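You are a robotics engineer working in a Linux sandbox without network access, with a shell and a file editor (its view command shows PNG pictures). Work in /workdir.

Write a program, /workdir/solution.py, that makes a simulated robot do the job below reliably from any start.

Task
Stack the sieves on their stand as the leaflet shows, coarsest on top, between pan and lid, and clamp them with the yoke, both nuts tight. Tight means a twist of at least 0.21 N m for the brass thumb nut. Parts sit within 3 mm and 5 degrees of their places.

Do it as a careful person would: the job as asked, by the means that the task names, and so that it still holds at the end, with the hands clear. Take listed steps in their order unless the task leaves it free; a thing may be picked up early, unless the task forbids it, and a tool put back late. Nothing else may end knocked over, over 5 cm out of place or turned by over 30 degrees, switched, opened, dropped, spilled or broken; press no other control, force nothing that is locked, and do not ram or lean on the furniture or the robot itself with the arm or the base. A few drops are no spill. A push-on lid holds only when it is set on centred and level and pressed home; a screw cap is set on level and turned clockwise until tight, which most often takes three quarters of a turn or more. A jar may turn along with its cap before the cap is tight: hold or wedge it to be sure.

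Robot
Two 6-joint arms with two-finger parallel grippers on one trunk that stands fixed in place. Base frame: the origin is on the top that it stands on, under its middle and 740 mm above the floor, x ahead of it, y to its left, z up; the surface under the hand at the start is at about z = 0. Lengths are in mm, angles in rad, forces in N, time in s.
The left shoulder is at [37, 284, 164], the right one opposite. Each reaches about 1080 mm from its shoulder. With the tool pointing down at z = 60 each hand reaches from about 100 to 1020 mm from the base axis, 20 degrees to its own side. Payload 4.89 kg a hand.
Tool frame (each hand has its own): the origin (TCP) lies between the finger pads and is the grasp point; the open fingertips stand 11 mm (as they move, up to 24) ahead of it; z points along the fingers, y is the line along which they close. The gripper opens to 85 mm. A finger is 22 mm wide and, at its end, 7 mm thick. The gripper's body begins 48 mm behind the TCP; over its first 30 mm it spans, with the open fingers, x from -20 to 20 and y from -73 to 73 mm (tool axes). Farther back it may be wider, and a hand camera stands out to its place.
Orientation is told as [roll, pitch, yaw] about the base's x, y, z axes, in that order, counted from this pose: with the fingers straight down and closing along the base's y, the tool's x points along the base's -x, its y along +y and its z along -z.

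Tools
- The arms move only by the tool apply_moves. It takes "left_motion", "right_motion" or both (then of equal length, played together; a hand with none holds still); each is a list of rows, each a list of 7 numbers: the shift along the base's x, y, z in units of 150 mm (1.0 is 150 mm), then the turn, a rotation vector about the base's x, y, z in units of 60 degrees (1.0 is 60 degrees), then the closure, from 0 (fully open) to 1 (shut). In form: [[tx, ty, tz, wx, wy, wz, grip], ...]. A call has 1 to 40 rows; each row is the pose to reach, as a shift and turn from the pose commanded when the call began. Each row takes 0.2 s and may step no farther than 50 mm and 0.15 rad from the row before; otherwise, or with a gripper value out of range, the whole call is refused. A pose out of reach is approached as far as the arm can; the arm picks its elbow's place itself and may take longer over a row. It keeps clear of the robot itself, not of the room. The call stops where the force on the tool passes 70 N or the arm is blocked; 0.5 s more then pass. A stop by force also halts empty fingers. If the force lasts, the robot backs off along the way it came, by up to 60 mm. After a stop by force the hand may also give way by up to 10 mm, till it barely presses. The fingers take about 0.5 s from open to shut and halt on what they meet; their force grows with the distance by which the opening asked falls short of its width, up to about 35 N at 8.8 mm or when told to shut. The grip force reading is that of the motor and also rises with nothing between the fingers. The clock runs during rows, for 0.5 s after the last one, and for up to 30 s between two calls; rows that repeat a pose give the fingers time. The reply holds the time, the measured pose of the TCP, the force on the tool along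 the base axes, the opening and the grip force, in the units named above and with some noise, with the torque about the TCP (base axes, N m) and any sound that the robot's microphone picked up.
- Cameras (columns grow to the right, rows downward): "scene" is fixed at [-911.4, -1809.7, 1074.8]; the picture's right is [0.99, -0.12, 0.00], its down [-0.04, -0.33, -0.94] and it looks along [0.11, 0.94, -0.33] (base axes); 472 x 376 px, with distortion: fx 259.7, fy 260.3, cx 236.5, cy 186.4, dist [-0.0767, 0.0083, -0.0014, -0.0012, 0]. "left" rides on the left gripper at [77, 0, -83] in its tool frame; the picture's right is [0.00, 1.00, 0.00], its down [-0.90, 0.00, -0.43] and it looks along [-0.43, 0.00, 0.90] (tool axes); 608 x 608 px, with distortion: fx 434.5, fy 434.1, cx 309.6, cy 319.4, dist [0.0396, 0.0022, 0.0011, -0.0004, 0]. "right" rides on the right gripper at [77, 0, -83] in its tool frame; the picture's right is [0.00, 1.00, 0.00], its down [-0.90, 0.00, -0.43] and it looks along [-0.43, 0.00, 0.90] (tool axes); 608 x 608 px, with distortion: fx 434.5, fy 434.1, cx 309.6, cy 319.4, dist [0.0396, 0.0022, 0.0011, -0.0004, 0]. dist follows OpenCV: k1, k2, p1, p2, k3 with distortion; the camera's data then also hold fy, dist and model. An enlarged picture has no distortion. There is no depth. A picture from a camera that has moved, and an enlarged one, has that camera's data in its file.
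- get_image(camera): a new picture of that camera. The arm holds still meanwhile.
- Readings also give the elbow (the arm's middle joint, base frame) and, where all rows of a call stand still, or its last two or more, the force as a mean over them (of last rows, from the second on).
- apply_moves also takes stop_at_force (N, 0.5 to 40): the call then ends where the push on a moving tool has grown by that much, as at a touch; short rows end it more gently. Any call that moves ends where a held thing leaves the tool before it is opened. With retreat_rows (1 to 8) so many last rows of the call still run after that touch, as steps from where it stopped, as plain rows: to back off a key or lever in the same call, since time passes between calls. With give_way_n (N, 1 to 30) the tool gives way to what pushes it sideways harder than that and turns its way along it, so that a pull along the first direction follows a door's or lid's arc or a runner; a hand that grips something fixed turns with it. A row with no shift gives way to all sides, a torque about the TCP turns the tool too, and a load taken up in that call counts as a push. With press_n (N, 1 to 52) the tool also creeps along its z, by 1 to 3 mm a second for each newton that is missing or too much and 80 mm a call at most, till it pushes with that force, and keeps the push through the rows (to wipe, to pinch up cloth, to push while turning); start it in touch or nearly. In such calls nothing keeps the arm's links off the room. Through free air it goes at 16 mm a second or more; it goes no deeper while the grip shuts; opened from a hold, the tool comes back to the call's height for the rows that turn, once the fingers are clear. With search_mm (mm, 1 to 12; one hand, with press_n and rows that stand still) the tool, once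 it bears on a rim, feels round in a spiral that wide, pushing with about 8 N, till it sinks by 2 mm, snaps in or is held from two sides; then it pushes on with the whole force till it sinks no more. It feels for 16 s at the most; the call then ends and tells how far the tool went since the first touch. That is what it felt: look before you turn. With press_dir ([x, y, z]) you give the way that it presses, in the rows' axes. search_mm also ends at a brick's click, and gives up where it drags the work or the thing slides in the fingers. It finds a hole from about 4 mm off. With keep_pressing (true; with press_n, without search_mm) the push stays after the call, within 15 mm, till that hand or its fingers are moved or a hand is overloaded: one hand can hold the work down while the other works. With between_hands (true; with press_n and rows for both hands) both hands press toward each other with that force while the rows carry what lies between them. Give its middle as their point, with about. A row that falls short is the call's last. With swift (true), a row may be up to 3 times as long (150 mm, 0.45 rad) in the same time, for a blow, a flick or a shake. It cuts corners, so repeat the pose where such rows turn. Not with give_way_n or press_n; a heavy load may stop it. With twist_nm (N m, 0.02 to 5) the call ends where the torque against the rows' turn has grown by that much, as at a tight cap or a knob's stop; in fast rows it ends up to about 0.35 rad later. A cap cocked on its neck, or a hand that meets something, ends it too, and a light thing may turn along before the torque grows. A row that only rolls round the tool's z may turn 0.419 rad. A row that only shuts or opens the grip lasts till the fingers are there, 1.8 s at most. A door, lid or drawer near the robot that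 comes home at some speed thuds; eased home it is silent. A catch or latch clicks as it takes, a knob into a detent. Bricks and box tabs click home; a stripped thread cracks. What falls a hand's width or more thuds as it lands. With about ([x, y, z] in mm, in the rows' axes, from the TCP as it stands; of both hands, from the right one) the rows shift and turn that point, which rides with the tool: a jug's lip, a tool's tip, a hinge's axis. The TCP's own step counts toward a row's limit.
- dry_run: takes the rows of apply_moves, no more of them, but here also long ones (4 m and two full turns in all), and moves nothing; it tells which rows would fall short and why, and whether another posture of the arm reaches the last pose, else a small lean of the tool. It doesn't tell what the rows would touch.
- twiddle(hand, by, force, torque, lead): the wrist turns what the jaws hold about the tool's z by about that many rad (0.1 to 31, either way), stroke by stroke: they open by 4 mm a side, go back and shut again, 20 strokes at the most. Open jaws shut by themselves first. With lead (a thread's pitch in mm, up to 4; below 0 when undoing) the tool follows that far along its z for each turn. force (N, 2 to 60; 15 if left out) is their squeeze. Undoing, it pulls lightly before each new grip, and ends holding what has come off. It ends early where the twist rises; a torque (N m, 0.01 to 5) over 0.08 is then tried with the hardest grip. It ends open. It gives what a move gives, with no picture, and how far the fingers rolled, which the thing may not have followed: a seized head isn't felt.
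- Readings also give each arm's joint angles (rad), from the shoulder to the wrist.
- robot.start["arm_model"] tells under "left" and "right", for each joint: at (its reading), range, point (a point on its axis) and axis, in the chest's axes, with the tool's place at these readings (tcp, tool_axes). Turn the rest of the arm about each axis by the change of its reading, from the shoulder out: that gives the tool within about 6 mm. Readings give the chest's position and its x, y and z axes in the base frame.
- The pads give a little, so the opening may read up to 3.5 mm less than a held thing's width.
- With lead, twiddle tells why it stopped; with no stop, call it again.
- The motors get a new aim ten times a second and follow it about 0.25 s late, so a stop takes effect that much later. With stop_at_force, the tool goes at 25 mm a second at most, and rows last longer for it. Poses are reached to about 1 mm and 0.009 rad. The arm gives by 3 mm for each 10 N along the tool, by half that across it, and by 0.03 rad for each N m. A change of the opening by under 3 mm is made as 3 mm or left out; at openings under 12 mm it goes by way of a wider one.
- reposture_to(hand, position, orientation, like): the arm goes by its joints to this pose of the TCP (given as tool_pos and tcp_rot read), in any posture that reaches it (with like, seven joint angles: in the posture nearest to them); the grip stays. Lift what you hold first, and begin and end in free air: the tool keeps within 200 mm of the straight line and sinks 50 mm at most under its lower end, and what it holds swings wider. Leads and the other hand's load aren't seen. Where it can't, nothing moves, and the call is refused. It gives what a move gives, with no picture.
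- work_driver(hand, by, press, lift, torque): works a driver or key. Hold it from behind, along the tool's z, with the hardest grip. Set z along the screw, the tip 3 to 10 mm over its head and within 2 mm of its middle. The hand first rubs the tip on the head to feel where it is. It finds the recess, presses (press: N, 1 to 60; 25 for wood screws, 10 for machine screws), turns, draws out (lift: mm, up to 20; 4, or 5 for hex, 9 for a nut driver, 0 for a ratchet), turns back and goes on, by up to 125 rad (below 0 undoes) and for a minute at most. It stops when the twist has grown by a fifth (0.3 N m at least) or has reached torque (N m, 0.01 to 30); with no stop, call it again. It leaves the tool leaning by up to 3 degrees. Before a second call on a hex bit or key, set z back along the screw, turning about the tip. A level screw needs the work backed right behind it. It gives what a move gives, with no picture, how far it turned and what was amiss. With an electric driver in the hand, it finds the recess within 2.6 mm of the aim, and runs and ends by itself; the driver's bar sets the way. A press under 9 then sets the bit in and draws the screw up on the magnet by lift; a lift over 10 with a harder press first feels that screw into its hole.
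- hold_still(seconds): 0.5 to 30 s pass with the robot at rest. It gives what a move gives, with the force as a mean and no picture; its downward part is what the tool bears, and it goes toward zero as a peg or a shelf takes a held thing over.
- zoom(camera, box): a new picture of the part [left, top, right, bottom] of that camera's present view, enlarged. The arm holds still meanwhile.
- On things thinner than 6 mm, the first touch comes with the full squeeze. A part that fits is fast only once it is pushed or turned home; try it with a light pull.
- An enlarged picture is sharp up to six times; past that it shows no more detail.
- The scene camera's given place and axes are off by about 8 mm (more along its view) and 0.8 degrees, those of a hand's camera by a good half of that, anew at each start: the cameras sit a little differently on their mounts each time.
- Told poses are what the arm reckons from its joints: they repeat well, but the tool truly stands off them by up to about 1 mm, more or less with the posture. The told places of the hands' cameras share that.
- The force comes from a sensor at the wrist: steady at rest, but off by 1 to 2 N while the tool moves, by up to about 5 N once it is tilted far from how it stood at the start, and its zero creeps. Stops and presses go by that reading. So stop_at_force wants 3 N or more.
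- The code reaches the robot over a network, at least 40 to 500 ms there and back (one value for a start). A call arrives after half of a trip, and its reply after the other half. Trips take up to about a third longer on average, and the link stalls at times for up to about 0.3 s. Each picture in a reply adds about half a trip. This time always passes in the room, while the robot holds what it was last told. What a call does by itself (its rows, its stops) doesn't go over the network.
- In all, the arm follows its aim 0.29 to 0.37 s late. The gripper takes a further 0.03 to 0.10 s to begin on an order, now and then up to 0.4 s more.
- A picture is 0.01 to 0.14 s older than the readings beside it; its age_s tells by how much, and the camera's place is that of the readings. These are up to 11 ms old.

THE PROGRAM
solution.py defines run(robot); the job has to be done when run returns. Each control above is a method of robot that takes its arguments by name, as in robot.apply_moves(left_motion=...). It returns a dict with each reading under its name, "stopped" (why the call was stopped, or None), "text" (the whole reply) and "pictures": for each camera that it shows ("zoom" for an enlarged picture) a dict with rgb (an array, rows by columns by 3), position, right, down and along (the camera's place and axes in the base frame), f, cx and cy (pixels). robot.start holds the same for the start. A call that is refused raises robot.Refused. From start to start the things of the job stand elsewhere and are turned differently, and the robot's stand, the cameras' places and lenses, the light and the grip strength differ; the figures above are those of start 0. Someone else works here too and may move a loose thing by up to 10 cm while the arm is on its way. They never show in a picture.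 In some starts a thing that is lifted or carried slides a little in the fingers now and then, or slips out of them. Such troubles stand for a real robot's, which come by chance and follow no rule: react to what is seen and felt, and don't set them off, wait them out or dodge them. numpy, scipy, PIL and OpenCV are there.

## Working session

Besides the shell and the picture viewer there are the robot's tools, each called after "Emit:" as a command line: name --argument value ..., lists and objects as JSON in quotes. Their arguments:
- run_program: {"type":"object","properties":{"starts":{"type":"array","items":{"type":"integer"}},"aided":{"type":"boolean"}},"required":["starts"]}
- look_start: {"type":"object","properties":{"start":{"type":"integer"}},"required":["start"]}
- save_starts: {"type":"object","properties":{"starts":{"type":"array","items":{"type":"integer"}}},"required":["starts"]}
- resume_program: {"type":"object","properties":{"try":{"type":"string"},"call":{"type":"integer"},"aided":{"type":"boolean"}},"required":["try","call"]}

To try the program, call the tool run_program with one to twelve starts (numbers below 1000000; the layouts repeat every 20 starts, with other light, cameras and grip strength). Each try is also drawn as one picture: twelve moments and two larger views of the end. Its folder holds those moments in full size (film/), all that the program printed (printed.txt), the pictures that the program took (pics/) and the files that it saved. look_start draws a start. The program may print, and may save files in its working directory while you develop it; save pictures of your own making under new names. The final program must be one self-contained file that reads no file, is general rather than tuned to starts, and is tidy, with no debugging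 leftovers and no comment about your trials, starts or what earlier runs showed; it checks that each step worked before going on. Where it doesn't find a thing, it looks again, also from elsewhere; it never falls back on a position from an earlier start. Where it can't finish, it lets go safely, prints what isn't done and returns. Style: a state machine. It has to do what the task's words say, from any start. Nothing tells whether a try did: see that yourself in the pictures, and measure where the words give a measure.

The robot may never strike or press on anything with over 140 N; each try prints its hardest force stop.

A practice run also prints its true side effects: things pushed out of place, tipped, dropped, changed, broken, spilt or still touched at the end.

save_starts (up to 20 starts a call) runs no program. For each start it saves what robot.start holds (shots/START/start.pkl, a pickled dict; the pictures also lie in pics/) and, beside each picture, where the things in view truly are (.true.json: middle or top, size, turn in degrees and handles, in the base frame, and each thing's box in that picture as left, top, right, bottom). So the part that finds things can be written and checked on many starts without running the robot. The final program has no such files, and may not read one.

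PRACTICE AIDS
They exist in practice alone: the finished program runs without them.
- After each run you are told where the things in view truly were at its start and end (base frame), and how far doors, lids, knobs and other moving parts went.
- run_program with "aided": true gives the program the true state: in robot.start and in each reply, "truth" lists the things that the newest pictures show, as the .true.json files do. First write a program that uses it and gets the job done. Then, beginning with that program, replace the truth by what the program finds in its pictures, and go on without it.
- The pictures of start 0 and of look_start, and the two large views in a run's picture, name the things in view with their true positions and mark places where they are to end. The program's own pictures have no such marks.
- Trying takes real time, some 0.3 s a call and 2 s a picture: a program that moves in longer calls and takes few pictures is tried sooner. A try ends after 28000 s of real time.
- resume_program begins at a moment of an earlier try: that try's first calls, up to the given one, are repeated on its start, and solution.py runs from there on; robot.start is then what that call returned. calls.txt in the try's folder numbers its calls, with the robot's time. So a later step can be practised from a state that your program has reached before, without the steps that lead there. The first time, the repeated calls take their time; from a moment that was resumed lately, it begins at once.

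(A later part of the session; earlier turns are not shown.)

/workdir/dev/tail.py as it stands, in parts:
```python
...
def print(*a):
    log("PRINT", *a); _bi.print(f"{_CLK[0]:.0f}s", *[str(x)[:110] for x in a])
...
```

```bash
cd /workdir && cat src/g_job.py
```

```text
# ---------------------------------------------------------------- the job

HOVER = 38.0            # height of the last look over the grip
TIGHT = 0.30            # N m asked of each nut, with a margin over the 0.21 that counts as tight
LEAFLET_FOOT = 215.0    # the leaflet leans back from about this far behind the stand
TRIES_PER_PART = 10
MOST_SETBACKS = 50
SEAT_TRIALS = [(0, 0), (1.5, 0), (-1.5, 0), (0, 1.5), (0, -1.5), (2, 2), (-2, 2), (-2, -2), (2, -2), (0, 0)]


class GiveUp(Exception):
    """The job can't be finished."""


class Job:
    """A state machine: each state is a method that does one step, checks it, and returns the next state."""

    def __init__(self, robot):
        self.robot = robot
        self.hands = [Hand(robot, "right"), Hand(robot, "left")]
        self.hand = self.hands[0]       # the hand at work
        self.parts = make_parts()
        self.done = 0                   # how many parts are in their places
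        self.tight = False
        self.spots = []                 # flat places where parts have stood
        self.plan = None
        self.source = None              # where the part was taken from
        self.held = None                # the part's pose in the tool's frame, as last seen
        self.gripped = None             # the same when it was gripped
        self.trim = np.zeros(3)         # correction of the aim for the present part

    def run(self):
        state, setbacks = self.survey, 0
        while state:
            try:
                state = state()
            except (Setback, self.robot.Refused) as trouble:
                print(f"{state.__name__}: {trouble}")
                setbacks += 1
                if state == self.finish:
                    break
                state = self.recover if setbacks < MOST_SETBACKS else self.finish
            except GiveUp as trouble:
                print(trouble)
                state = self.finish
        missing = [part.name for part in self.waiting] + ["tightening the nuts"] * (not self.tight)
        print("Not done: " + ", ".join(missing) if missing else "The stack is built and clamped.")

    # ---- what is known

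    @property
    def part(self):
        return self.parts[self.done]

    @property
    def placed(self):
        return self.parts[:self.done]

    @property
    def waiting(self):
        return self.parts[self.done:]

    @property
    def neighbours(self):
        """The waiting parts other than the present one whose places are known."""
        return [part for part in self.waiting[1:] if part.pose]

    def use(self, hand):
        for other in self.hands:
            if other is not hand:
                other.park()
        self.hand = hand
        return hand

    def hands_for(self, point):
        """Both hands, the one on point's side of the stand first."""
        return self.hands if point[1] < self.hand.stand.p[1] + 60 else self.hands[::-1]

    def stack_top(self):
        """The height of the highest flat face on the stand."""
        return max([BASE_TOP] + [part.seat.p[2] + part.top for part in self.placed if not part.on_thread])

    def obstacles(self, hand):
        """Points on everything but the present part that the hand could run into."""
        rods = [ring_points(4, z, 4) + rod for rod in RODS for z in np.arange(ROD_TOP, BASE_TOP, -8)]
        base = grid([0, 0, BASE_TOP], BASE_SIZE / 2 + 1, 10)
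        built = [part.seat(part.hull()) for part in self.placed]
        return np.vstack([hand.stand(np.vstack(rods + [base] + built))]
                         + [part.pose(part.hull()) for part in self.neighbours])

    def leaflet(self):
        """Points that fence off the leaflet."""
        wall = [[LEAFLET_FOOT + 0.2 * z, y, z] for y in range(-400, 401, 20) for z in range(0, 281, 20)]
        return self.hand.stand.p + wall

    def stand_is_there(self, view):
        known = self.hand.stand
        for part in self.placed:
            view.hide((known @ part.seat)(part.hull()))
        seen = sight_base(view, known, 0)
        return seen and apart(seen.p, known.p) < 2.5 and angle_between(seen, known) < rad(1)

    def look_at(self, part, pose):
        """A picture in which to measure the part that is at about this pose."""
        view = self.hand.look()
        if isinstance(part, Nut):
            view.mend_glare(pose(part.skin))
        return view

    def spot(self, view, part, centre, reach):
        """The part within reach of centre and at about its height, made sure of in an enlarged picture; or None."""
        places, stand = grid(centre, reach, part.grain), self.hand.stand.p
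        rays = np.linspace(places, view.camera.p, 25)
        behind_stack = ((apart(rays, stand) < RIM) & (rays[..., 2] < self.stack_top() - 14)).any(0)
        places = places[~behind_stack & (places[:, 0] < stand[0] + LEAFLET_FOOT + 10)]
        for rough in sorted(islice(likely_poses(view, part, places), 4), key=lambda pose: apart(pose.p, centre)):
            pose = sight_part(self.hand.close_up(part, rough.p), part, rough.p, 16)
            if pose and self.could_lie(pose):
                return pose
        return None

    def could_lie(self, pose):
        """Whether a loose part could be there, being neither inside the stack nor tipped in mid-air."""
        if apart(pose.p, self.hand.stand.p) < RIM:
            return pose.p[2] > self.stack_top() - 25
        return pose.tilt < TIPPED or pose.p[2] < 60

    # ---- getting to know the place

    def survey(self):
        """Looks for the stand, with either hand and from several places."""
        for hand in self.hands:
            hand.move(raised(hand.pose, 420))
        for x, y in ((290, 240), (330, 20), (260, -100), (420, 100), (420, -100)):
            for hand in self.hands[::-1]:
                self.use(hand).travel(upright([x, y * hand.side, 420], 0))
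                stand = sight_stand(hand.look())
                if stand:
                    for each in self.hands:
                        each.stand, each.mount, each.calibrated = stand, np.zeros(6), False
                    return self.calibrate
        raise GiveUp("The stand is nowhere to be seen.")

    def calibrate(self):
        """Finds how a camera sits on its hand: it looks straight down both rods, turned differently each time."""
        hand = self.use(next(hand for hand in self.hands[::-1] if not hand.calibrated))
        near, far = sorted(RODS + ROD_TOP * UP, key=lambda tip: -hand.side * hand.stand(tip)[1])
        sightings = []
        for tip, yaw, height in ((near, 0, 290), (near, -90, 265), (far, 0, 290), (far, 90, 265)):
            hand.travel(hand.camera_over(hand.stand(tip), hand.stand.yaw + np.pi + rad(yaw) * hand.side, height))
            view = hand.look()
            ring, share = fit(view, RING, home_in(view, RING, hand.stand, 30, 3), [5, 5, 10, 0, 0, 0], 2)
            if share < 0.5:
                raise Setback("the stand's ring isn't where it was")
            sightings.append((view.told, view.camera.inverse()(ring(RING_TOP * UP)), RING_TOP * UP, 0.7))
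            hand.mount, hand.stand, miss = solve_mount(sightings, hand.stand)
            view = hand.zoom(hand.stand(tip), 20)
            seen = sight_rod(view, ROD_ON_BASE, hand.stand(tip), 16)
            if seen is not None:
                sightings.append((view.told, view.camera.inverse()(seen), tip, 0.0))
                hand.mount, hand.stand, miss = solve_mount(sightings, hand.stand)
        if len(sightings) < 7 or miss > 1.5:
            raise Setback(f"the {hand.name} camera's views of the stand disagree")
        hand.calibrated = True
        return self.take_stock

    def take_stock(self):
        """Notes the parts that lie on this hand's side."""
        hand = self.hand
        hand.travel(upright(hand.stand.p + [-15, 240 * hand.side, 400], 0))
        view = hand.look()
        for part in self.waiting:
            part.pose = part.pose or self.spot(view, part, hand.stand.p + [40, 300 * hand.side, part.rest], (200, 260))
            if part.pose and isinstance(part, Nut):
                view.hide(part.pose(part.hull()))
        self.spots = [part.pose.p for part in self.parts if part.pose and isinstance(part, Dish)]
        return self.next_part if all(hand.calibrated for hand in self.hands) else self.calibrate

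    # ---- one part after the other

    def next_part(self):
        if not self.waiting:
            return self.tighten
        self.part.tries += 1
        if self.part.tries > TRIES_PER_PART:
            raise GiveUp(f"The {self.part.name} won't go into its place.")
        return self.run_down if self.part.on_thread else self.find

    def find(self):
        """Looks for the part where it was last seen, then all over the table."""
        part, stand = self.part, self.hand.stand.p
        last = [part.pose.p] if part.pose else []
        sweep = [stand + [x, y, 0] for x in (20, 160, -110) for y in (0, 170, -170, 340, -340, 500, -500)]
        glimpse = None
        for place in last + sorted(sweep, key=lambda p: apart(p, (last + [stand])[0])):
            pose = self.look_for(part, place)
            if pose and apart(pose.p, place) > 45:
                glimpse, pose = pose, self.look_for(part, pose.p)
            if pose:
                break
        part.pose = pose or glimpse
        if not part.pose:
            raise GiveUp(f"The {part.name} is nowhere to be seen.")
        return self.recheck

    def look_for(self, part, place):
        """Looks down at place for the part, on the table, on other parts and on the stand."""
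        hand = self.use(self.hands_for(place)[0])
        if not hand.face(place, np.pi, part.look_from):
            return None
        view = hand.look()
        for nut in self.placed:
            if nut.on_thread:
                view.hide(nut.pose(nut.hull()))
        below = place * [1, 1, 0]
        for centre, reach in ((below + max(place[2], part.rest) * UP, 40), (below + part.rest * UP, 220),
                              (below + 25 * UP, 220), (hand.stand.p + (self.stack_top() - 4) * UP, 100)):
            pose = self.spot(view, part, centre, reach)
            if pose:
                view.hide(pose(part.hull()))
                self.note_neighbours(view, pose)
                return pose
        return None

    def note_neighbours(self, view, pose):
        """Follows the parts near pose, in case they were moved."""
        for part in self.neighbours:
            if apart(part.pose.p, pose.p) < 250 and view.within(part.pose.p):
                seen, share = fit_sideways(view, part, part.pose)
                if share < 0.6 * part.agreement or apart(seen.p, part.pose.p) > 4:
                    mistaken = isinstance(part, Nut) and apart(part.pose.p, pose.p) < 20
                    part.pose = self.spot(view, part, part.pose.p, 110) or (None if mistaken else part.pose)

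    def recheck(self):
        """After a setback, makes sure of the stand's place and that the top of the stack still sits right."""
        if self.part.tries > 1:
            self.follow_stand()
            clear = apart(self.part.pose.p, self.hand.stand.p) > 125
            flaw = clear and self.placed and not self.placed[-1].on_thread and self.flaw(self.placed[-1], 1.0)
            if flaw:
                self.done -= 1
                raise Setback(flaw)
        return self.read_label if self.part.labelled else self.choose_grip

    def follow_stand(self):
        """Looks at the stand; if it was moved, notes its new place."""
        hand = self.hand
        for side in (0, 0.8, -0.8):
            if hand.face(hand.stand.p, hand.stand.yaw + side, 130):
                view = hand.look()
                if self.stand_is_there(view):
                    return
                rough = home_in(view, BASE, hand.stand, 120, 6).p
                stand = sight_base(view, Pose.level(rough, best_yaw(view, BASE, rough)), 20)
                if stand and apart(stand.p, hand.stand.p) > 4:
                    change = stand @ hand.stand.inverse()
                    for each in self.hands:
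                        each.stand = change @ each.stand
                    return

    def read_label(self):
        """Goes round the sieve till a label shows; of its two, which are opposite, the nearer is to face the front."""
        part, shows = self.part, False
        hand = self.use(self.hands_for(part.pose.p)[0])
        for side in rad([180, 135, -135, 90, -90, 0]):
            if hand.face(part.pose.p, side, 140):
                view = hand.close_up(part, part.pose.p)
                pose = sight_part(view, part, part.pose.p, 12)
                shows = shows or pose is not None
                turned = pose and sight_label(view, pose)
                if turned:
                    part.pose = turned @ Pose.level([0, 0, 0], np.pi * (turned.R[:, 0] @ hand.stand.R[:, 0] < 0))
                    return self.choose_grip
        if not shows:
            raise Setback(f"the {part.name} doesn't show where it stood")
        print(f"The label of the {part.name} doesn't show.")
        return self.choose_grip

    def choose_grip(self):
        """Picks the best way to the part's seat that is in reach; failing that, one to a spot on a tray."""
        part = self.part
        for choice in self.choices():
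            for plan in sorted(choice, key=lambda plan: plan.cost)[:20]:
                pick = part.pose @ plan.pick @ plan.grip
                place = (plan.spare or plan.hand.stand @ part.seat) @ plan.place @ plan.grip
                over_pick, over_place = raised(pick, SAFE_HEIGHT), raised(place, SAFE_HEIGHT)
                if plan.hand.can_reach(over_pick, pick.shifted(-2 * UP), over_pick, over_place, place):
                    self.plan = plan
                    part.grips_tried.append(pick)
                    return self.approach
        raise Setback(f"no grip on the {part.name} is in reach")

    def choices(self):
        """Sets of plans for the part, the preferred ones first."""
        part, leaflet = self.part, self.leaflet()
        hands = self.hands_for(part.pose.p)
        spots = [part.pose.p] * bool(part.labelled and part.pose.p[2] < part.rest + 3)
        spots = list(filter(self.is_free, spots + sorted(self.spots, key=lambda p: apart(p, part.pose.p))))[:3]
        if part.tipped:
            for hand in hands:
                yield turning_plans(hand, part, spots, self.obstacles(hand), leaflet)
            return
        for hand in hands:
            yield plans(hand, part, None, self.obstacles(hand), leaflet)
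        for spot in spots:
            spare = Pose.level(spot, self.hand.stand.yaw + part.seat.yaw)
            yield plans(hands[0], part, spare, self.obstacles(hands[0]), leaflet)

    def is_free(self, spot):
        room = min(self.part.radius, RIM) + 8
        return all(apart(part.pose(part.hull()), spot).min() > room for part in self.neighbours)

    def approach(self):
        """Hovers over the grip and looks once more."""
        part, plan = self.part, self.plan
        hand = self.use(plan.hand)
        hand.opening = part.opening
        hand.travel((part.pose @ plan.pick @ plan.grip).shifted(HOVER * UP))
        pose = sight_again(self.look_at(part, part.pose), part)
        if not pose:
            raise Setback(f"the {part.name} isn't where it was")
        part.pose = pose
        self.source = pose @ plan.pick
        return self.grip

    def grip(self):
        part, hand = self.part, self.hand
        goal = self.source @ self.plan.grip
        hand.settle(goal.shifted((HOVER - 8) * UP), 0.7)
        hand.lower(goal.p[2], 8, step=5)
        if hand.pose.p[2] > goal.p[2] + 3.5:
            raise Setback(f"the fingers didn't get down to the {part.name}")
        hand.set_opening(0)
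        if not self.holds():
            raise Setback(f"the fingers closed to {hand.width} mm, not on the {part.name}")
        pose = self.source
        if not part.tipped:
            pose, share = fit_sideways(self.look_at(part, pose), part, pose)
            if share < 0.5 * part.agreement:
                raise Setback(f"the {part.name} doesn't show between the fingers")
        self.gripped = self.held = hand.pose.inverse() @ pose
        return self.set_aside if self.plan.spare else self.carry

    def holds(self):
        return self.hand.opening == 0 and abs(self.hand.width - self.part.width) < 2.5

    def check_hold(self):
        """Measures how the part has slid since it was gripped; too much is a setback. Returns the picture."""
        part, hand = self.part, self.hand
        view = self.look_at(part, hand.pose @ self.held)
        if not self.holds():
            raise Setback(f"the {part.name} has slipped from its grip")
        seen = sight_held(view, part, hand.pose, self.gripped)
        if not seen and part.tries < 4:
            raise Setback(f"the {part.name} doesn't show as it was gripped")
        self.held = seen or self.held
        if angle_between(self.held, self.gripped) > rad(12) or np.linalg.norm(self.held.p - self.gripped.p) > 9:
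            raise Setback(f"the {part.name} has slid too far in the fingers")
        return view

    def landing(self, above=0.0):
        """The tool's pose with the part set into its place, or that far above it."""
        seat = self.hand.stand @ self.part.seat @ self.plan.place
        return seat.shifted(self.trim + (self.part.thread + above) * UP) @ self.held.inverse()

    def carry(self):
        """Brings the part over the stand and makes sure that the stand is still there."""
        part, hand = self.part, self.hand
        self.trim = self.placed[-1].drift / 2 if self.placed and not part.on_rods else np.zeros(3)
        hand.move(hand.pose.shifted(30 * UP), 10)
        hand.travel(raised(self.landing(), SAFE_HEIGHT), 30)
        view = self.check_hold()
        view.hide((hand.pose @ self.held)(part.hull()))
        there = self.trim_to_rod() if part.on_rods else self.stand_is_there(view)
        if not there and part.tries < 3:
            raise Setback("the stand doesn't show where it was")
        return self.aim

    def trim_to_rod(self):
        """Corrects the aim by a close look at the rod's tip; tells whether it showed."""
        part, hand = self.part, self.hand
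        above = self.landing(part.entry + 12)
        tips = hand.stand(RODS + ROD_TOP * UP)
        if isinstance(part, Yoke):
            tip, aside = tips[(tips @ above.R[:, 0]).argmax()], 30 * hand.stand.R[:, 0]
        else:
            tip = tips[apart(tips, above.p).argmin()]
            aside = (tip - hand.camera(above).p) * [1, 1, 0]
        hand.move(above.shifted(aside), 20)
        seen = sight_rod(hand.zoom(tip, 14), ROD_TIP, tip, 3)
        if seen is not None:
            self.trim = seen - tip
        return seen is not None

    def aim(self):
        """Brings the part to just over its seat and looks once more how it is held.

        The black sieve shows too vaguely to aim by. As the pads centre every dish alike, it is aimed like the last.
        """
        part, hand = self.part, self.hand
        hand.move(self.landing(part.entry + 12), 20)
        self.check_hold()
        squint = hand.pose.R @ (self.held(25 * UP) - self.plan.grip.inverse()(25 * UP)) * [1, 1, 0]
        if isinstance(part, BlackSieve):
            self.trim += squint - 0.6 * hand.squint
        elif isinstance(part, Dish):
            hand.squint = squint
        return self.seat

    def seat(self):
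        """Lowers the part till it bears; if it has caught on an edge, tries a little to each side.

        It is home where it bears at the height of its seat, or well under the edge that it caught on.
        """
        part, hand = self.part, self.hand
        bottom, edge = self.landing().p[2], 4.0
        for x, y in SEAT_TRIALS[:1] if part.on_rods else SEAT_TRIALS:
            hand.settle(self.landing(part.entry + edge + 2).shifted([x, y, 0]), 0.35 if part.on_rods else 0.5)
            if not hand.lower(bottom - 7, 6 if part.on_rods else 4, step=2):
                raise Setback(f"nothing bears the {part.name}")
            if part.on_rods and hand.pose.p[2] > bottom + part.shortfall:
                hand.feel_in()
            elif isinstance(part, Pan) and hand.pose.p[2] > bottom + 1.5:
                hand.ease_in()
            if not self.holds():
                raise Setback(f"the {part.name} has slipped from its grip")
            height = hand.pose.p[2] - bottom
            if part.thread and height < -5:
                raise Setback(f"the {part.name} doesn't catch on its thread")
            if height < max(part.shortfall, min(edge - 4.5, 8)):
                self.let_go()
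                return self.run_down if isinstance(part, Nut) else self.inspect
            edge = max(edge, height)
        raise Setback(f"the {part.name} doesn't go home")

    def let_go(self):
        self.part.pose = self.hand.pose @ self.held @ self.plan.pick.inverse()
        self.held = None
        self.hand.set_opening(self.part.opening)
        if not self.part.on_rods:
            self.hand.rise()

    def inspect(self):
        """Looks whether the part sits right; if not, it is taken up again."""
        flaw = self.flaw(self.part, 0.75 if self.part.tries < 4 else 1.0)
        if flaw:
            raise Setback(flaw)
        self.done += 1
        return self.next_part

    def flaw(self, part, leeway):
        """What is wrong with the way the part sits, given this share of 3 mm and 5 degrees; None if nothing is."""
        hand = self.hand
        due = hand.stand @ part.seat
        hand.rise()
        for side in (0, 0.5, -0.5):
            if hand.face(due.p, hand.stand.yaw + side, 130 if part.labelled else 60):
                view = hand.close_up(part, due.p)
                pose = sight_part(view, part, due.p, 12)
                if pose:
                    break
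        else:
            return f"the {part.name} doesn't show in its place"
        turned = part.labelled and sight_label(view, pose)
        if part.labelled and not turned and leeway < 1:
            return f"the label of the {part.name} doesn't face the front"
        angle = max(pose.tilt, angle_between(turned, due) if turned else 0)
        if apart(pose.p, due.p) > 3 * leeway or abs(pose.p[2] - due.p[2]) > 3 or angle > rad(5) * leeway:
            distance = np.linalg.norm(pose.p - due.p)
            return f"the {part.name} sits {distance:.1f} mm and {np.degrees(angle):.0f} degrees off"
        part.drift = (pose.p - due.p) * [1, 1, 0]
        return None

    def set_aside(self):
        """Sets the part down on a flat spot, to be taken anew."""
        self.hand.move(self.hand.pose.shifted(45 * UP), 10)
        if not self.bring_down(self.plan.spare @ self.plan.place):
            raise Setback(f"something is in the way of the {self.part.name}")
        self.let_go()
        return self.next_part

    def bring_down(self, pose):
        """Lowers the held part toward pose till it bears; tells whether it got there."""
        hand = self.hand
        goal = pose @ self.held.inverse()
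        if apart(goal.p, hand.pose.p) > 5 or angle_between(goal, hand.pose) > 0.1:
            hand.travel(goal.shifted(45 * UP), 30)
        elif hand.pose.p[2] > goal.p[2] + 45:
            hand.move(goal.shifted(45 * UP), 30)
        hand.lower(goal.p[2] - 10, 5)
        return hand.pose.p[2] < goal.p[2] + 12

    def empty_hand(self):
        if self.held and self.holds():
            self.bring_down(self.source)
            self.let_go()
        self.held = None
        if self.hand.opening == 0:
            self.hand.set_opening(min(self.hand.width + 16, WIDE_OPEN))
        self.hand.rise()

    def recover(self):
        """Puts back whatever is in the hand and starts on the part afresh."""
        self.empty_hand()
        return self.next_part if all(hand.calibrated for hand in self.hands) else self.survey

    # ---- the nuts

    def over_nut(self, nut):
        """Puts the open fingers round a nut on its rod; returns how high it is over its seat, or None if not seen."""
        hand = self.hand
        goal = Pose(nut.pose.p) @ next(nut.grips())[0]
        goal = upright(goal.p - 2.5 * UP, hand.bearing(goal)[0])
        hand.opening = nut.opening
        if apart(hand.pose.p, goal.p) > 15 or hand.pose.p[2] > goal.p[2] + 30:
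            hand.travel(goal.shifted(25 * UP))
        hand.settle(goal, 0.5)
        return sight_nut_height(self.look_at(nut, nut.pose), nut, np.r_[nut.pose.p[:2], nut.seat.p[2]])

    def run_down(self):
        """Runs the nut down to just above the yoke, so that neither nut tips it."""
        nut, hand = self.part, self.hand
        height = self.over_nut(nut)
        if not nut.on_thread:
            if height is None or height > nut.thread + 4:
                raise Setback(f"the {nut.name} doesn't show on its thread")
            nut.on_thread, height = True, nut.thread
        left = 2 * np.pi * ((height or 0) - 0.7) / THREAD_PITCH
        while left > 0.5:
            rolled, snug = hand.screw(min(left, 16), 0.08)
            left = 0 if snug else left - max(rolled, 1)
        nut.pose.p[2] = nut.seat.p[2]
        height = self.over_nut(nut)
        if height is not None and height > 3:
            nut.pose.p[2] += height
            raise Setback(f"the {nut.name} is still {height:.1f} mm up its rod")
        self.done += 1
        return self.next_part

    def tighten(self):
        """Takes the nuts in turn, first snug, then tight; the last round shows that both hold the torque."""
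        first, second = self.parts[-2:]
        for nut, torque in ((second, 0.1), (first, 0.2), (second, TIGHT), (first, TIGHT), (second, TIGHT)):
            height = self.over_nut(nut)
            if height is not None and height > 4:
                raise GiveUp(f"The {nut.name} doesn't come down on the yoke.")
            if not any(self.hand.screw(12, min(torque, most))[1] for most in (TIGHT, TIGHT, 0.24)):
                raise GiveUp(f"The {nut.name} doesn't get tight.")
        self.tight = True
        return self.finish

    def finish(self):
        """Lets go of everything and takes the hands away."""
        self.empty_hand()
        for hand in self.hands:
            hand.park()
        return None


def run(robot):
    Job(robot).run()
```

```bash
cd /workdir && ls src && wc -l src/* && cat dev/build.sh
```

```text
a_geom.py
b_view.py
c_fit.py
d_parts.py
e_sight.py
f_hand.py
g_job.py
  109 src/a_geom.py
   93 src/b_view.py
  163 src/c_fit.py
  215 src/d_parts.py
  221 src/e_sight.py
  304 src/f_hand.py
  563 src/g_job.py
 1668 total
#!/bin/sh
cd /workdir; cat src/[a-z]_*.py > solution.py
[ "$1" = final ] || cat dev/tail.py $1 >> solution.py
python3 -c "import ast;ast.parse(open('solution.py').read())" && wc -l solution.py
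```

```bash
cd /workdir && cat > dev/twist_test.py <<'EOF'
import numpy as np


def nuts(reply):
    return [t for t in reply.get("truth", []) if "nut" in str(t.get("name", t))]


def test(robot):
    robot.apply_moves(right_motion=[[0, 0, 0, 0, 0, 0, 0.6]] * 2)
    r = robot.hold_still(seconds=0.6)
    zero = r["right_torque"][2]
    r = robot.apply_moves(right_motion=[[0, 0, 0, 0, 0, 0, 1]] * 6)
    print("shut: width", r["right_width"], "torque", r["right_torque"], "zero", zero, "tcp", r["right_tool_pos"], r["right_tcp_rot"])
    g = robot.get_image(camera="right")
    print("  ", nuts(g))
    for i in range(14):
        robot.apply_moves(right_motion=[[0, 0, 0, 0, 0, -0.01 / 1.0472, 1]] * 2)
        r = robot.hold_still(seconds=0.5)
        tq = r["right_torque"][2] - zero
        g = robot.get_image(camera="right")
        print(i, "yaw %.4f torque %.3f" % (r["right_tcp_rot"][2], tq), nuts(g))
        if abs(tq) > 0.25:
            break
    return robot.apply_moves(right_motion=[[0, 0, 0, 0, 0, 0, 0.5]] * 5)


def run(robot):
    print({k: v for k, v in robot.start.items() if k not in ("pictures", "arm_model", "text")})
    print(robot.start.get("text"))
    r = test(robot)
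    g = robot.get_image(camera="scene")
    here = np.array(r["right_tool_pos"])
    print("scene", nuts(g))
    places = [np.array(t.get("middle", t.get("top", [0, 0, 0]))) for t in nuts(g)]
    if len(places) == 2:
        near, far = sorted(places, key=lambda p: np.linalg.norm(p[:2] - here[:2]))
        d = (far - near) / 150
        up = 45 / 150
        rows = [[0, 0, up * k / 3, 0, 0, 0, 0.5] for k in (1, 2, 3, 3)]
        rows += [[d[0] * k / 8, d[1] * k / 8, up, 0, 0, 0, 0.5] for k in (1, 2, 3, 4, 5, 6, 7, 8, 8, 8)]
        rows += [[d[0], d[1], up * k / 6, 0, 0, 0, 0.5] for k in (5, 4, 3, 2, 1, 0, 0)]
        r = robot.apply_moves(right_motion=rows)
        print("moved", r["stopped"], r["right_tool_pos"])
        test(robot)
    robot.apply_moves(right_motion=[[0, 0, k * 0.1, 0, 0, 0, 0.5] for k in range(1, 8)])
EOF
cp dev/twist_test.py solution.py
md5sum solution.py; cat shots/*/pics/*right*.true.json 2>/dev/null | head -c 900
```

```text
a80590c9096b03a5332b9fdedab477a6  solution.py
{"time_s": 0.0, "things": [{"name": "sieve stand", "centre": [305.0, -40.0, 112.0], "size": [200.0, 140.0, 225.0], "yaw": -90.0, "tilt": 0, "foot_top_z": [0.0, 225.0]}, {"name": "receiver pan", "centre": [327.0, -247.0, 22.0], "size": [106.0, 106.0, 35.0], "yaw": -90.0, "tilt": 0, "foot_top_z": [4.0, 39.0]}, {"name": "blue sieve", "centre": [437.0, 303.0, 22.0], "size": [106.0, 106.0, 35.0], "yaw": -120.0, "tilt": 0, "foot_top_z": [4.0, 39.0]}, {"name": "green sieve", "centre": [461.0, -247.0, 22.0], "size": [106.0, 106.0, 35.0], "yaw": -103.0, "tilt": 0, "foot_top_z": [4.0, 39.0], "box": [240, 0, 380, 42]}, {"name": "yellow sieve", "centre": [297.0, 167.0, 22.0], "size": [106.0, 106.0, 35.0], "yaw": -86.0, "tilt": 0, "foot_top_z": [4.0, 39.0]}, {"name": "red sieve", "centre": [437.0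, 167.0, 22.0], "size": [106.0, 106.0, 35.0], "yaw": -69.0, "tilt": 0, "foot_top_z": [4.0, 39.0]}, {"name"
```

```bash
cd /workdir && sed -i 's/t.get("middle", t.get("top", \[0, 0, 0\]))/t["centre"]/' dev/twist_test.py && python3 - <<'EOF'
import re
s=open('/workdir/dev/twist_test.py').read()
s=s.replace('''    return [t for t in reply.get("truth", []) if "nut" in str(t.get("name", t))]''','''    truth = reply.get("truth", [])
    if isinstance(truth, dict):
        truth = truth.get("things", [])
    return [{k: t.get(k) for k in ("name", "centre", "yaw")} for t in truth if "nut" in str(t.get("name"))]''')
open('/workdir/dev/twist_test.py','w').write(s)
EOF
cp dev/twist_test.py solution.py && python3 -c "import ast;ast.parse(open('solution.py').read())" && grep -n centre solution.py
```

```text
8:    return [{k: t.get(k) for k in ("name", "centre", "yaw")} for t in truth if "nut" in str(t.get("name"))]
37:    places = [np.array(t["centre"]) for t in nuts(g)]
```

Emit:
resume_program --try "030_start200" --call 444 --aided true

```text
start 200: the program ran to its end; ended at 1086 s after 49 calls; force stops 0; side effects: none; picture: runs/032_start200/film.png
truly, at the start (base frame, mm): sieve stand middle [305.0, -40.0, 112.0], turned -90.0 degrees; receiver pan middle [327.0, -247.0, 22.0], turned -90.0 degrees; blue sieve middle [437.0, 303.0, 22.0], turned -120.0 degrees; green sieve middle [461.0, -247.0, 22.0], turned -103.0 degrees; yellow sieve middle [297.0, 167.0, 22.0], turned -86.0 degrees; red sieve middle [437.0, 167.0, 22.0], turned -69.0 degrees; black sieve middle [297.0, 303.0, 22.0], turned -52.0 degrees; sieve lid middle [461.0, -383.0, 23.0], turned -90.0 degrees; clamp yoke middle [234.0, -315.0, 17.0], turned -90.0 degrees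; sieve stack leaflet middle [647.0, -81.0, 133.0], turned -91.0 degrees; sieve tray middle [365.0, 235.0, 5.0], turned -90.0 degrees; sieve clamp tray middle [365.0, -315.0, 6.0], turned -90.0 degrees
truly, at the end (base frame, mm): sieve stand middle [305.0, -40.0, 112.0], turned -90.0 degrees; blue sieve middle [305.0, -39.0, 67.0], turned -91.0 degrees; black sieve middle [305.0, -40.0, 175.0], turned -91.0 degrees; sieve lid middle [305.0, -40.0, 203.0], turned -25.0 degrees; clamp yoke middle [305.0, -39.0, 202.0], turned -90.0 degrees; brass thumb nut middle [305.0, -112.0, 216.0], turned -47.0 degrees; brass thumb nut middle [305.0, 32.0, 216.0], turned 10.0 degrees; sieve tray middle [365.0, 235.0, 5.0], turned -90.0 degrees; sieve stack leaflet middle [647.0, -81.0, 133.0], turned -91.0 degrees
l_pos: [400.3, 480.0, 380.2]
left_tcp_rot: [0.002, 0.0, -0.002]
left_force: [-0.5, -0.9, -0.6]
left_mean force: [-0.5, -0.81, -0.56]
left_torque: [0.13, -0.08, 0.0]
left_width: 85.0
left_finger_force: 0.1
left_joint angles: [-0.572, -0.407, 0.0, 1.803, 1.398, 1.573, -0.574]
left_elbow: [-77.1, 323.0, 554.0]
right_tool_pos: [305.8, 32.6, 238.0]
right_tcp_rot: [-0.005, 0.0, 0.897]
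right_force: [0.2, 0.5, -0.9]
right_mean force: [0.22, 0.13, -1.17]
right_torque: [-0.09, 0.02, 0.01]
right_width: 40.9
right_finger_force: 0.1
right_joint angles: [0.812, 0.049, 0.0, 1.803, 1.852, 1.576, -0.084]
right_elbow: [69.0, -399.9, 589.0]
chest position: [0.1, 0.1, 164.0]
chest axes: [[1.0, 0.0, 0.0], [0.0, 1.0, 0.0], [0.0, 0.0, 1.0]]
fingers rolled: 0.017
strokes: 2
stopped: the twist at the wrist rose to the torque asked for
shut: width 26.9 torque [-0.19, -0.12, -0.02] zero 0.0 tcp [305.8, 32.6, 238.1] [-0.004, 0.0, 0.895]
   [{'name': 'brass thumb nut', 'centre': [305.0, 32.0, 216.0], 'yaw': 15.0}]
0 yaw 0.8880 torque 0.110 [{'name': 'brass thumb nut', 'centre': [305.0, 32.0, 216.0], 'yaw': 15.0}]
1 yaw 0.8790 torque 0.160 [{'name': 'brass thumb nut', 'centre': [305.0, 32.0, 216.0], 'yaw': 14.0}]
2 yaw 0.8730 torque 0.050 [{'name': 'brass thumb nut', 'centre': [305.0, 32.0, 216.0], 'yaw': 14.0}]
3 yaw 0.8640 torque 0.220 [{'name': 'brass thumb nut', 'centre': [305.0, 32.0, 216.0], 'yaw': 14.0}]
4 yaw 0.8550 torque 0.140 [{'name': 'brass thumb nut', 'centre': [305.0, 32.0, 216.0], 'yaw': 14.0}]
5 yaw 0.8410 torque 0.240 [{'name': 'brass thumb nut', 'centre': [305.0, 32.0, 216.0], 'yaw': 14.0}]
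6 yaw 0.8360 torque 0.100 [{'name': 'brass thumb nut', 'centre': [305.0, 32.0, 216.0], 'yaw': 13.0}]
7 yaw 0.8240 torque 0.210 [{'name': 'brass thumb nut', 'centre': [305.0, 32.0, 216.0], 'yaw': 13.0}]
8 yaw 0.8130 torque 0.210 [{'name': 'brass thumb nut', 'centre': [305.0, 32.0, 216.0], 'yaw': 13.0}]
9 yaw 0.8010 torque 0.190 [{'name': 'brass thumb nut', 'centre': [305.0, 32.0, 216.0], 'yaw': 12.0}]
10 yaw 0.7970 torque 0.100 [{'name': 'brass thumb nut', 'centre': [305.0, 32.0, 216.0], 'yaw': 12.0}]
11 yaw 0.7850 torque 0.120 [{'name': 'brass thumb nut', 'centre': [305.0, 32.0, 216.0], 'yaw': 11.0}]
12 yaw 0.7710 torque 0.210 [{'name': 'brass thumb nut', 'centre': [305.0, 32.0, 216.0], 'yaw': 11.0}]
13 yaw 0.7680 torque 0.230 [{'name': 'brass thumb nut', 'centre': [305.0, 32.0, 216.0], 'yaw': 10.0}]
scene [{'name': 'brass thumb nut', 'centre': [305.0, 32.0, 216.0], 'yaw': 10.0}]
```

```bash
cd /workdir && cp dev/final_v7.py solution.py && grep -n "def screw" -A22 src/f_hand.py; cat dev/tail.py | head -80; for s in runs/029_start*; do echo $s; grep -i -E "twiddle|screw|rolled" $s/printed.txt | tail -7; done 2>/dev/null | head -70
```

```text
168:    def screw(self, by, torque):
169-        """Turns the nut between the fingers on; tells how far they rolled and whether the torque was reached."""
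170-        reply = self.note(self.robot.twiddle(hand=self.name, by=float(by), force=20, torque=torque, lead=THREAD_PITCH))
171-        return abs(float(reply["fingers rolled"])), "rose to the torque" in (self.stopped or "")
172-
173-    def park(self):
174-        goal = upright([self.base[0] + 340, self.base[1] + 60 * self.side, 380], 0)
175-        if np.linalg.norm(self.pose.p - goal.p) > 20:
176-            self.travel(goal)
177-
178-    # ---- looking
179-
180-    def camera(self, tool):
181-        return tool @ self.eye.nudged(self.mount)
182-
183-    def view(self, picture):
184-        return View(picture, self.pose, self.width, self.mount)
185-
186-    def look(self):
187-        return self.view(self.robot.get_image(camera=self.name)["pictures"][self.name])
188-
189-    def zoom(self, point, radius):
190-        """An enlarged picture of what lies within radius of point."""


# ======== development wrapper
import pickle as _pk, io as _io, sys as _sys, traceback as _tb, time as _tm, builtins as _bi
_LOG = []; _TXT = []; _TRUTH = {}; _CLK = [0]; _NOTES = []; _NOW = {}
_pp = lambda p: p and (p.p.copy(), p.R.copy())
def log(*a):
    _TXT.append(f"{_CLK[0]:6.1f} #{len(_LOG)} " + " ".join(str(np.round(x, 2)) if isinstance(x, (np.ndarray, float, np.floating)) else str(x) for x in a))
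def print(*a):
    log("PRINT", *a); _bi.print(f"{_CLK[0]:.0f}s", *[str(x)[:110] for x in a])
class _Proxy:
    def __init__(s, r): s.r = r; s.start = r.start; s.Refused = r.Refused
    def __getattr__(s, n):
        def call(**k):
            rep = getattr(s.r, n)(**k); _CLK[0] = rep.get("clock", _CLK[0])
            keep = dict(rep); keep["pictures"] = {c: {**p, "rgb": cv2.imencode(".png", p["rgb"])[1]} for c, p in rep.get("pictures", {}).items()}
            _LOG.append((n, k, keep))
            j = _NOW.get("job")
            _NOTES.append(j and dict(state=_NOW["state"], done=j.done+10-len(j.parts), hand=j.hand.name, mount=j.hand.mount.copy(), stand=_pp(j.hand.stand), held=_pp(j.held), gripped=_pp(j.gripped), pose=_pp(j.parts[min(j.done, len(j.parts)-1)].pose)))
            if rep.get("truth") and n not in ("dry_run",): _TRUTH["now"] = rep["truth"]
            if n in ("twiddle",) or rep.get("stopped") or "search_mm" in k:
                h = k.get("hand") or ("left" if "left_motion" in k else "right")
                log("  ", n, {a: b for a, b in k.items() if "motion" not in a}, rep.get("stopped"), rep.get(h + "_tool_pos"), "F", rep.get(h + "_force"), "w", rep.get(h + "_width"),
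                    [l for l in rep["text"].split("\n") if not l.startswith(("left", "right", "chest", "clock", "stopped"))])
            return rep
        return call
def _truth(name):
    key = "nut" if "nut" in name else name
    return [(t["centre"], t["yaw"], t["tilt"]) for t in _TRUTH.get("now", []) if key in t["name"] and "leaflet" not in t["name"]]
def _desc(p): return "None" if p is None else f"{np.round(p.p, 1)} yaw {np.degrees(p.yaw):.1f} tilt {np.degrees(p.tilt):.1f}"
def _wrap(name):
    f = getattr(Job, name)
    def g(s, *a):
        part = s.parts[min(s.done, len(s.parts)-1)]; t = _tm.process_time(); _NOW.update(job=s, state=name)
        try:
            return f(s, *a)
        finally:
            x = ""
            if name in ("find", "read_label", "approach"): x = _desc(part.pose)
            if name == "calibrate": x = [(np.round(h.mount * [1, 1, 1, 1e3, 1e3, 1e3], 1).tolist(), _desc(h.stand)) for h in s.hands], _truth("stand")
            if name == "take_stock": x = [(p.name, p.pose and np.round(p.pose.p).tolist()) for p in s.parts]
            if name == "inspect": x = f"drift {np.round(part.drift, 2)}"
            if name == "choose_grip" and s.plan: x = f"{s.plan.hand.name} cost {s.plan.cost:.1f} pick {np.degrees(s.plan.pick.yaw):.0f} lean {np.degrees(Pose(R=s.plan.grip.R @ FINGERS_DOWN).tilt):.0f} spare {_desc(s.plan.spare)}"
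            if name in ("grip", "carry", "aim") and s.held: x = f"held {np.round(s.held.p - s.plan.grip.inverse().p, 1)} {np.round(np.degrees(rotvec(s.held.R @ s.plan.grip.R)), 1)} at {_desc(s.hand.pose @ s.held)} w {s.hand.width}" + (f" off {np.round(s.trim,2)}" if name == "aim" else "")
            log(name.upper(), part.name, x, "T", _truth(part.name), f"cpu {_tm.process_time() - t:.1f}")
    g.__name__ = name
    setattr(Job, name, g)
for _n in "survey calibrate take_stock find recheck read_label choose_grip approach grip carry aim seat inspect set_aside recover run_down tighten finish".split(): _wrap(_n)
def _spy(name, fmt):
    f = globals()[name]
    def g(*a):
        r = f(*a); log("    ." + name, fmt(r, *a)); return r
    globals()[name] = g
_spy("sight_held", lambda r, v, p, t, h: None if r is None else f"{np.round(r.p - h.p, 2)} {np.round(np.degrees(rotvec(r.R @ h.R.T)), 1)}")
_spy("sight_base", lambda r, v, n, *a: None if r is None else f"{np.round(r.p - n.p, 2)} {np.degrees(wrap(r.yaw - n.yaw)):.2f}")
_spy("sight_nut_height", lambda r, *a: r)
_spy("sight_part", lambda r, v, p, n, *a: f"{p.name} near {np.round(n)} {_desc(r)}")
_spy("sight_rod", lambda r, v, m, n, *a: None if r is None else np.round(r - n, 2))
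_spy("solve_mount", lambda r, *a: f"{np.round(r[0] * [1,1,1,1e3,1e3,1e3], 1)} miss {r[2]:.2f}")
_spy("sight_label", lambda r, *a: _desc(r))
def run(robot):
    try:
        if "_EXPERIMENT" in globals(): _EXPERIMENT(_Proxy(robot))
        else: Job(_Proxy(robot)).run()
    except Exception:
        print(_tb.format_exc()[-100:]); log(_tb.format_exc())
    open("log.txt", "w").write("\n".join(_TXT) + "\n"); _pk.dump(dict(start=robot.start, calls=_LOG, notes=_NOTES), open("calls.pkl", "wb"))
runs/029_start170
runs/029_start171
runs/029_start172
runs/029_start173
runs/029_start174
runs/029_start175
runs/029_start176
runs/029_start177
runs/029_start178
runs/029_start179
runs/029_start181
runs/029_start182
```

```bash
cd /workdir && for s in runs/029_start17[0-5]; do echo $s; grep -E "twiddle" $s/log.txt | tail -8 | sed -E "s/'hand': '[a-z]+', //; s/'force': 20, //; s/, 'lead': [0-9.]+//" | cut -c1-230; done
```

```text
runs/029_start170
 782.2 #395    twiddle {'by': 16.0, 'torque': 0.08} None [319.3, 38.8, 242.3] F [0.1, -0.7, 0.5] w 41.2 ['fingers rolled: 16.005', 'strokes: 7']
 845.5 #396    twiddle {'by': 16.0, 'torque': 0.08} None [318.9, 38.2, 239.5] F [0.4, -0.4, 0.3] w 40.8 ['fingers rolled: 16.005', 'strokes: 7']
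 853.3 #397    twiddle {'by': 1.1652184219082145, 'torque': 0.08} None [319.1, 38.2, 239.3] F [0.2, -0.1, 0.1] w 40.8 ['fingers rolled: 1.169', 'strokes: 2']
 893.6 #408    twiddle {'by': 12.0, 'torque': 0.1} the twist at the wrist rose to the torque asked for [319.3, 38.4, 235.6] F [0.7, 0.2, 0.4] w 42.0 ['fingers rolled: 5.149', 'strokes: 4']
 927.8 #414    twiddle {'by': 12.0, 'torque': 0.2} the twist at the wrist rose to the torque asked for [314.3, -105.5, 235.9] F [-0.3, -0.4, -0.3] w 42.0 ['fingers rolled: 4.241', 'strokes: 4']
 951.8 #425    twiddle {'by': 12.0, 'torque': 0.3} the twist at the wrist rose to the torque asked for [318.7, 38.0, 237.6] F [1.0, -0.2, -0.3] w 40.8 ['fingers rolled: 0.0', 'strokes: 2']
 976.4 #431    twiddle {'by': 12.0, 'torque': 0.3} the twist at the wrist rose to the torque asked for [314.5, -105.4, 236.5] F [0.2, -0.3, 0.2] w 42.0 ['fingers rolled: 1.274', 'strokes: 2']
 997.1 #439    twiddle {'by': 12.0, 'torque': 0.3} the twist at the wrist rose to the torque asked for [318.3, 37.3, 236.6] F [0.6, 0.5, 0.2] w 42.0 ['fingers rolled: 0.14', 'strokes: 2']
runs/029_start171
 723.5 #401    twiddle {'by': 16.0, 'torque': 0.08} None [324.0, 39.0, 243.9] F [-1.3, 0.0, -0.7] w 41.3 ['fingers rolled: 16.005', 'strokes: 7']
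 786.4 #402    twiddle {'by': 16.0, 'torque': 0.08} None [323.9, 38.5, 240.9] F [-1.5, -0.1, -0.5] w 40.9 ['fingers rolled: 16.005', 'strokes: 7']
 793.9 #403    twiddle {'by': 1.1652184219082145, 'torque': 0.08} None [323.9, 38.6, 240.7] F [-1.2, 0.0, -0.3] w 40.9 ['fingers rolled: 1.169', 'strokes: 2']
 828.0 #410    twiddle {'by': 12.0, 'torque': 0.1} the twist at the wrist rose to the torque asked for [324.2, 39.3, 235.8] F [-0.6, 0.0, -0.2] w 40.9 ['fingers rolled: 5.149', 'strokes: 4']
 860.8 #416    twiddle {'by': 12.0, 'torque': 0.2} the twist at the wrist rose to the torque asked for [313.7, -104.4, 236.0] F [-1.1, -0.1, -0.3] w 40.9 ['fingers rolled: 3.892', 'strokes: 4']
 880.2 #422    twiddle {'by': 12.0, 'torque': 0.3} the twist at the wrist rose to the torque asked for [324.0, 39.1, 237.0] F [-1.4, -0.1, -0.2] w 40.9 ['fingers rolled: 0.454', 'strokes: 2']
 898.8 #428    twiddle {'by': 12.0, 'torque': 0.3} the twist at the wrist rose to the torque asked for [313.8, -104.4, 237.4] F [-1.2, 0.0, 0.1] w 41.6 ['fingers rolled: 0.0', 'strokes: 2']
 916.7 #434    twiddle {'by': 12.0, 'torque': 0.3} the twist at the wrist rose to the torque asked for [323.5, 38.9, 237.1] F [-1.3, 0.5, -0.4] w 41.6 ['fingers rolled: 0.0', 'strokes: 2']
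runs/029_start172
 739.0 #369    twiddle {'by': 16.0, 'torque': 0.08} None [317.2, 41.4, 242.8] F [0.0, -0.4, -0.3] w 41.6 ['head pan, tilt: [0.016, 1.056]', 'fingers rolled: 16.005', 'strokes: 7']
 801.2 #370    twiddle {'by': 16.0, 'torque': 0.08} None [316.8, 41.2, 240.3] F [-0.4, -0.3, 0.4] w 42.0 ['head pan, tilt: [0.016, 1.056]', 'fingers rolled: 16.005', 'strokes: 7']
 808.7 #371    twiddle {'by': 1.1652184219082145, 'torque': 0.08} None [316.7, 40.9, 240.2] F [0.0, -0.3, 0.3] w 40.8 ['head pan, tilt: [0.016, 1.056]', 'fingers rolled: 1.169', 'strokes: 2']
 846.9 #381    twiddle {'by': 12.0, 'torque': 0.1} the twist at the wrist rose to the torque asked for [316.8, 41.6, 236.5] F [-0.3, -0.2, 0.6] w 40.8 ['head pan, tilt: [0.016, 1.056]', 'fingers rolled: 5.149', 'strokes: 4']
 881.9 #387    twiddle {'by': 12.0, 'torque': 0.2} the twist at the wrist rose to the torque asked for [308.8, -102.6, 236.6] F [0.1, -0.1, 0.2] w 41.6 ['head pan, tilt: [0.016, 1.056]', 'fingers rolled: 4.136', 'strokes: 4']
 900.1 #393    twiddle {'by': 12.0, 'torque': 0.3} the twist at the wrist rose to the torque asked for [317.4, 42.0, 237.1] F [-0.4, -0.1, -0.6] w 40.8 ['head pan, tilt: [0.016, 1.056]', 'fingers rolled: 0.0', 'strokes: 2']
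 921.2 #399    twiddle {'by': 12.0, 'torque': 0.3} the twist at the wrist rose to the torque asked for [309.0, -102.2, 236.7] F [0.2, 0.0, 0.0] w 42.0 ['head pan, tilt: [0.016, 1.056]', 'fingers rolled: 0.454', 'strokes: 2']
 939.5 #405    twiddle {'by': 12.0, 'torque': 0.3} the twist at the wrist rose to the torque asked for [317.3, 42.1, 237.4] F [0.0, 0.0, 0.0] w 42.0 ['head pan, tilt: [0.016, 1.056]', 'fingers rolled: 0.244', 'strokes: 2']
runs/029_start173
 679.9 #384    twiddle {'by': 16.0, 'torque': 0.08} None [255.2, 81.9, 242.9] F [0.1, -1.4, 0.0] w 40.8 ['head pan, tilt: [0.016, 1.11]', 'fingers rolled: 16.005', 'strokes: 7']
 741.8 #385    twiddle {'by': 16.0, 'torque': 0.08} None [255.3, 81.7, 239.3] F [0.8, -0.7, 0.1] w 40.8 ['head pan, tilt: [0.016, 1.11]', 'fingers rolled: 16.005', 'strokes: 7']
 749.5 #386    twiddle {'by': 1.1652184219082145, 'torque': 0.08} None [255.2, 81.6, 239.2] F [0.9, -0.8, 0.2] w 40.8 ['head pan, tilt: [0.016, 1.11]', 'fingers rolled: 1.169', 'strokes: 2']
 782.1 #392    twiddle {'by': 12.0, 'torque': 0.1} the twist at the wrist rose to the torque asked for [255.1, 82.0, 235.8] F [0.5, -0.3, 0.1] w 42.2 ['head pan, tilt: [0.016, 1.11]', 'fingers rolled: 5.149', 'strokes: 4']
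 814.3 #398    twiddle {'by': 12.0, 'torque': 0.2} the twist at the wrist rose to the torque asked for [255.4, -61.9, 235.2] F [0.6, -0.2, -0.1] w 41.5 ['head pan, tilt: [0.016, 1.11]', 'fingers rolled: 3.787', 'strokes: 4']
 836.1 #409    twiddle {'by': 12.0, 'torque': 0.3} the twist at the wrist rose to the torque asked for [255.4, 82.8, 237.1] F [0.2, -0.7, -0.3] w 41.5 ['head pan, tilt: [0.016, 1.11]', 'fingers rolled: 0.0', 'strokes: 2']
 854.9 #415    twiddle {'by': 12.0, 'torque': 0.3} the twist at the wrist rose to the torque asked for [255.7, -61.6, 237.4] F [0.7, -0.4, 0.4] w 42.2 ['head pan, tilt: [0.016, 1.11]', 'fingers rolled: 0.279', 'strokes: 2']
 874.9 #424    twiddle {'by': 12.0, 'torque': 0.3} the twist at the wrist rose to the torque asked for [255.0, 82.4, 236.8] F [0.5, -0.3, -1.4] w 40.8 ['head pan, tilt: [0.016, 1.11]', 'fingers rolled: 0.0', 'strokes: 2']
runs/029_start174
 762.1 #391    twiddle {'by': 16.0, 'torque': 0.08} None [308.8, 37.1, 242.2] F [-0.2, -0.8, 1.1] w 40.9 ['fingers rolled: 16.005', 'strokes: 7']
 825.3 #392    twiddle {'by': 16.0, 'torque': 0.08} None [308.5, 36.9, 240.0] F [-0.1, -0.7, 0.3] w 40.9 ['fingers rolled: 16.005', 'strokes: 7']
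 832.9 #393    twiddle {'by': 1.1652184219082145, 'torque': 0.08} None [308.5, 36.5, 239.8] F [0.0, 0.3, -0.2] w 40.9 ['fingers rolled: 1.169', 'strokes: 2']
 868.9 #401    twiddle {'by': 12.0, 'torque': 0.1} the twist at the wrist rose to the torque asked for [308.3, 37.3, 235.9] F [-0.4, -0.2, -0.2] w 42.0 ['fingers rolled: 4.695', 'strokes: 4']
 902.5 #407    twiddle {'by': 12.0, 'torque': 0.2} the twist at the wrist rose to the torque asked for [319.9, -106.6, 236.4] F [-0.4, -0.7, 0.0] w 42.0 ['fingers rolled: 4.59', 'strokes: 4']
 930.6 #418    twiddle {'by': 12.0, 'torque': 0.3} the twist at the wrist rose to the torque asked for [308.1, 36.6, 235.6] F [-0.8, 1.1, 0.1] w 42.0 ['fingers rolled: 1.03', 'strokes: 2']
 954.8 #429    twiddle {'by': 12.0, 'torque': 0.3} the twist at the wrist rose to the torque asked for [318.8, -106.8, 237.5] F [-0.4, 0.3, 0.0] w 42.0 ['fingers rolled: 0.367', 'strokes: 2']
 975.5 #437    twiddle {'by': 12.0, 'torque': 0.3} the twist at the wrist rose to the torque asked for [308.4, 37.2, 236.2] F [-1.0, -0.2, 0.2] w 42.0 ['fingers rolled: 0.14', 'strokes: 2']
runs/029_start175
 803.3 #450    twiddle {'by': 16.0, 'torque': 0.08} None [319.9, 21.1, 242.4] F [-0.3, 0.4, -0.2] w 41.9 ['fingers rolled: 16.005', 'strokes: 7']
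 866.8 #451    twiddle {'by': 16.0, 'torque': 0.08} None [319.9, 21.4, 239.1] F [-0.6, 0.0, -0.6] w 41.3 ['fingers rolled: 16.005', 'strokes: 7']
 874.2 #452    twiddle {'by': 1.1652184219082145, 'torque': 0.08} None [319.8, 21.1, 239.0] F [-0.4, -0.2, -0.1] w 41.3 ['fingers rolled: 1.169', 'strokes: 2']
 916.0 #467    twiddle {'by': 12.0, 'torque': 0.1} the twist at the wrist rose to the torque asked for [320.0, 21.0, 235.7] F [-0.5, 0.0, -0.6] w 41.9 ['fingers rolled: 5.149', 'strokes: 4']
 962.2 #478    twiddle {'by': 12.0, 'torque': 0.2} the twist at the wrist rose to the torque asked for [310.4, -122.4, 236.1] F [-0.5, 0.0, -0.5] w 41.9 ['fingers rolled: 4.241', 'strokes: 5']
 979.1 #484    twiddle {'by': 12.0, 'torque': 0.3} the twist at the wrist rose to the torque asked for [320.9, 22.3, 237.0] F [-0.7, -0.4, 0.1] w 41.3 ['fingers rolled: 0.017', 'strokes: 2']
1003.3 #493    twiddle {'by': 12.0, 'torque': 0.3} the twist at the wrist rose to the torque asked for [310.0, -122.6, 237.0] F [-0.6, 0.1, -0.2] w 41.9 ['fingers rolled: 0.977', 'strokes: 2']
1021.6 #500    twiddle {'by': 12.0, 'torque': 0.3} the twist at the wrist rose to the torque asked for [320.7, 21.9, 237.8] F [-0.5, -0.3, 0.0] w 41.9 ['fingers rolled: 0.157', 'strokes: 2']
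```

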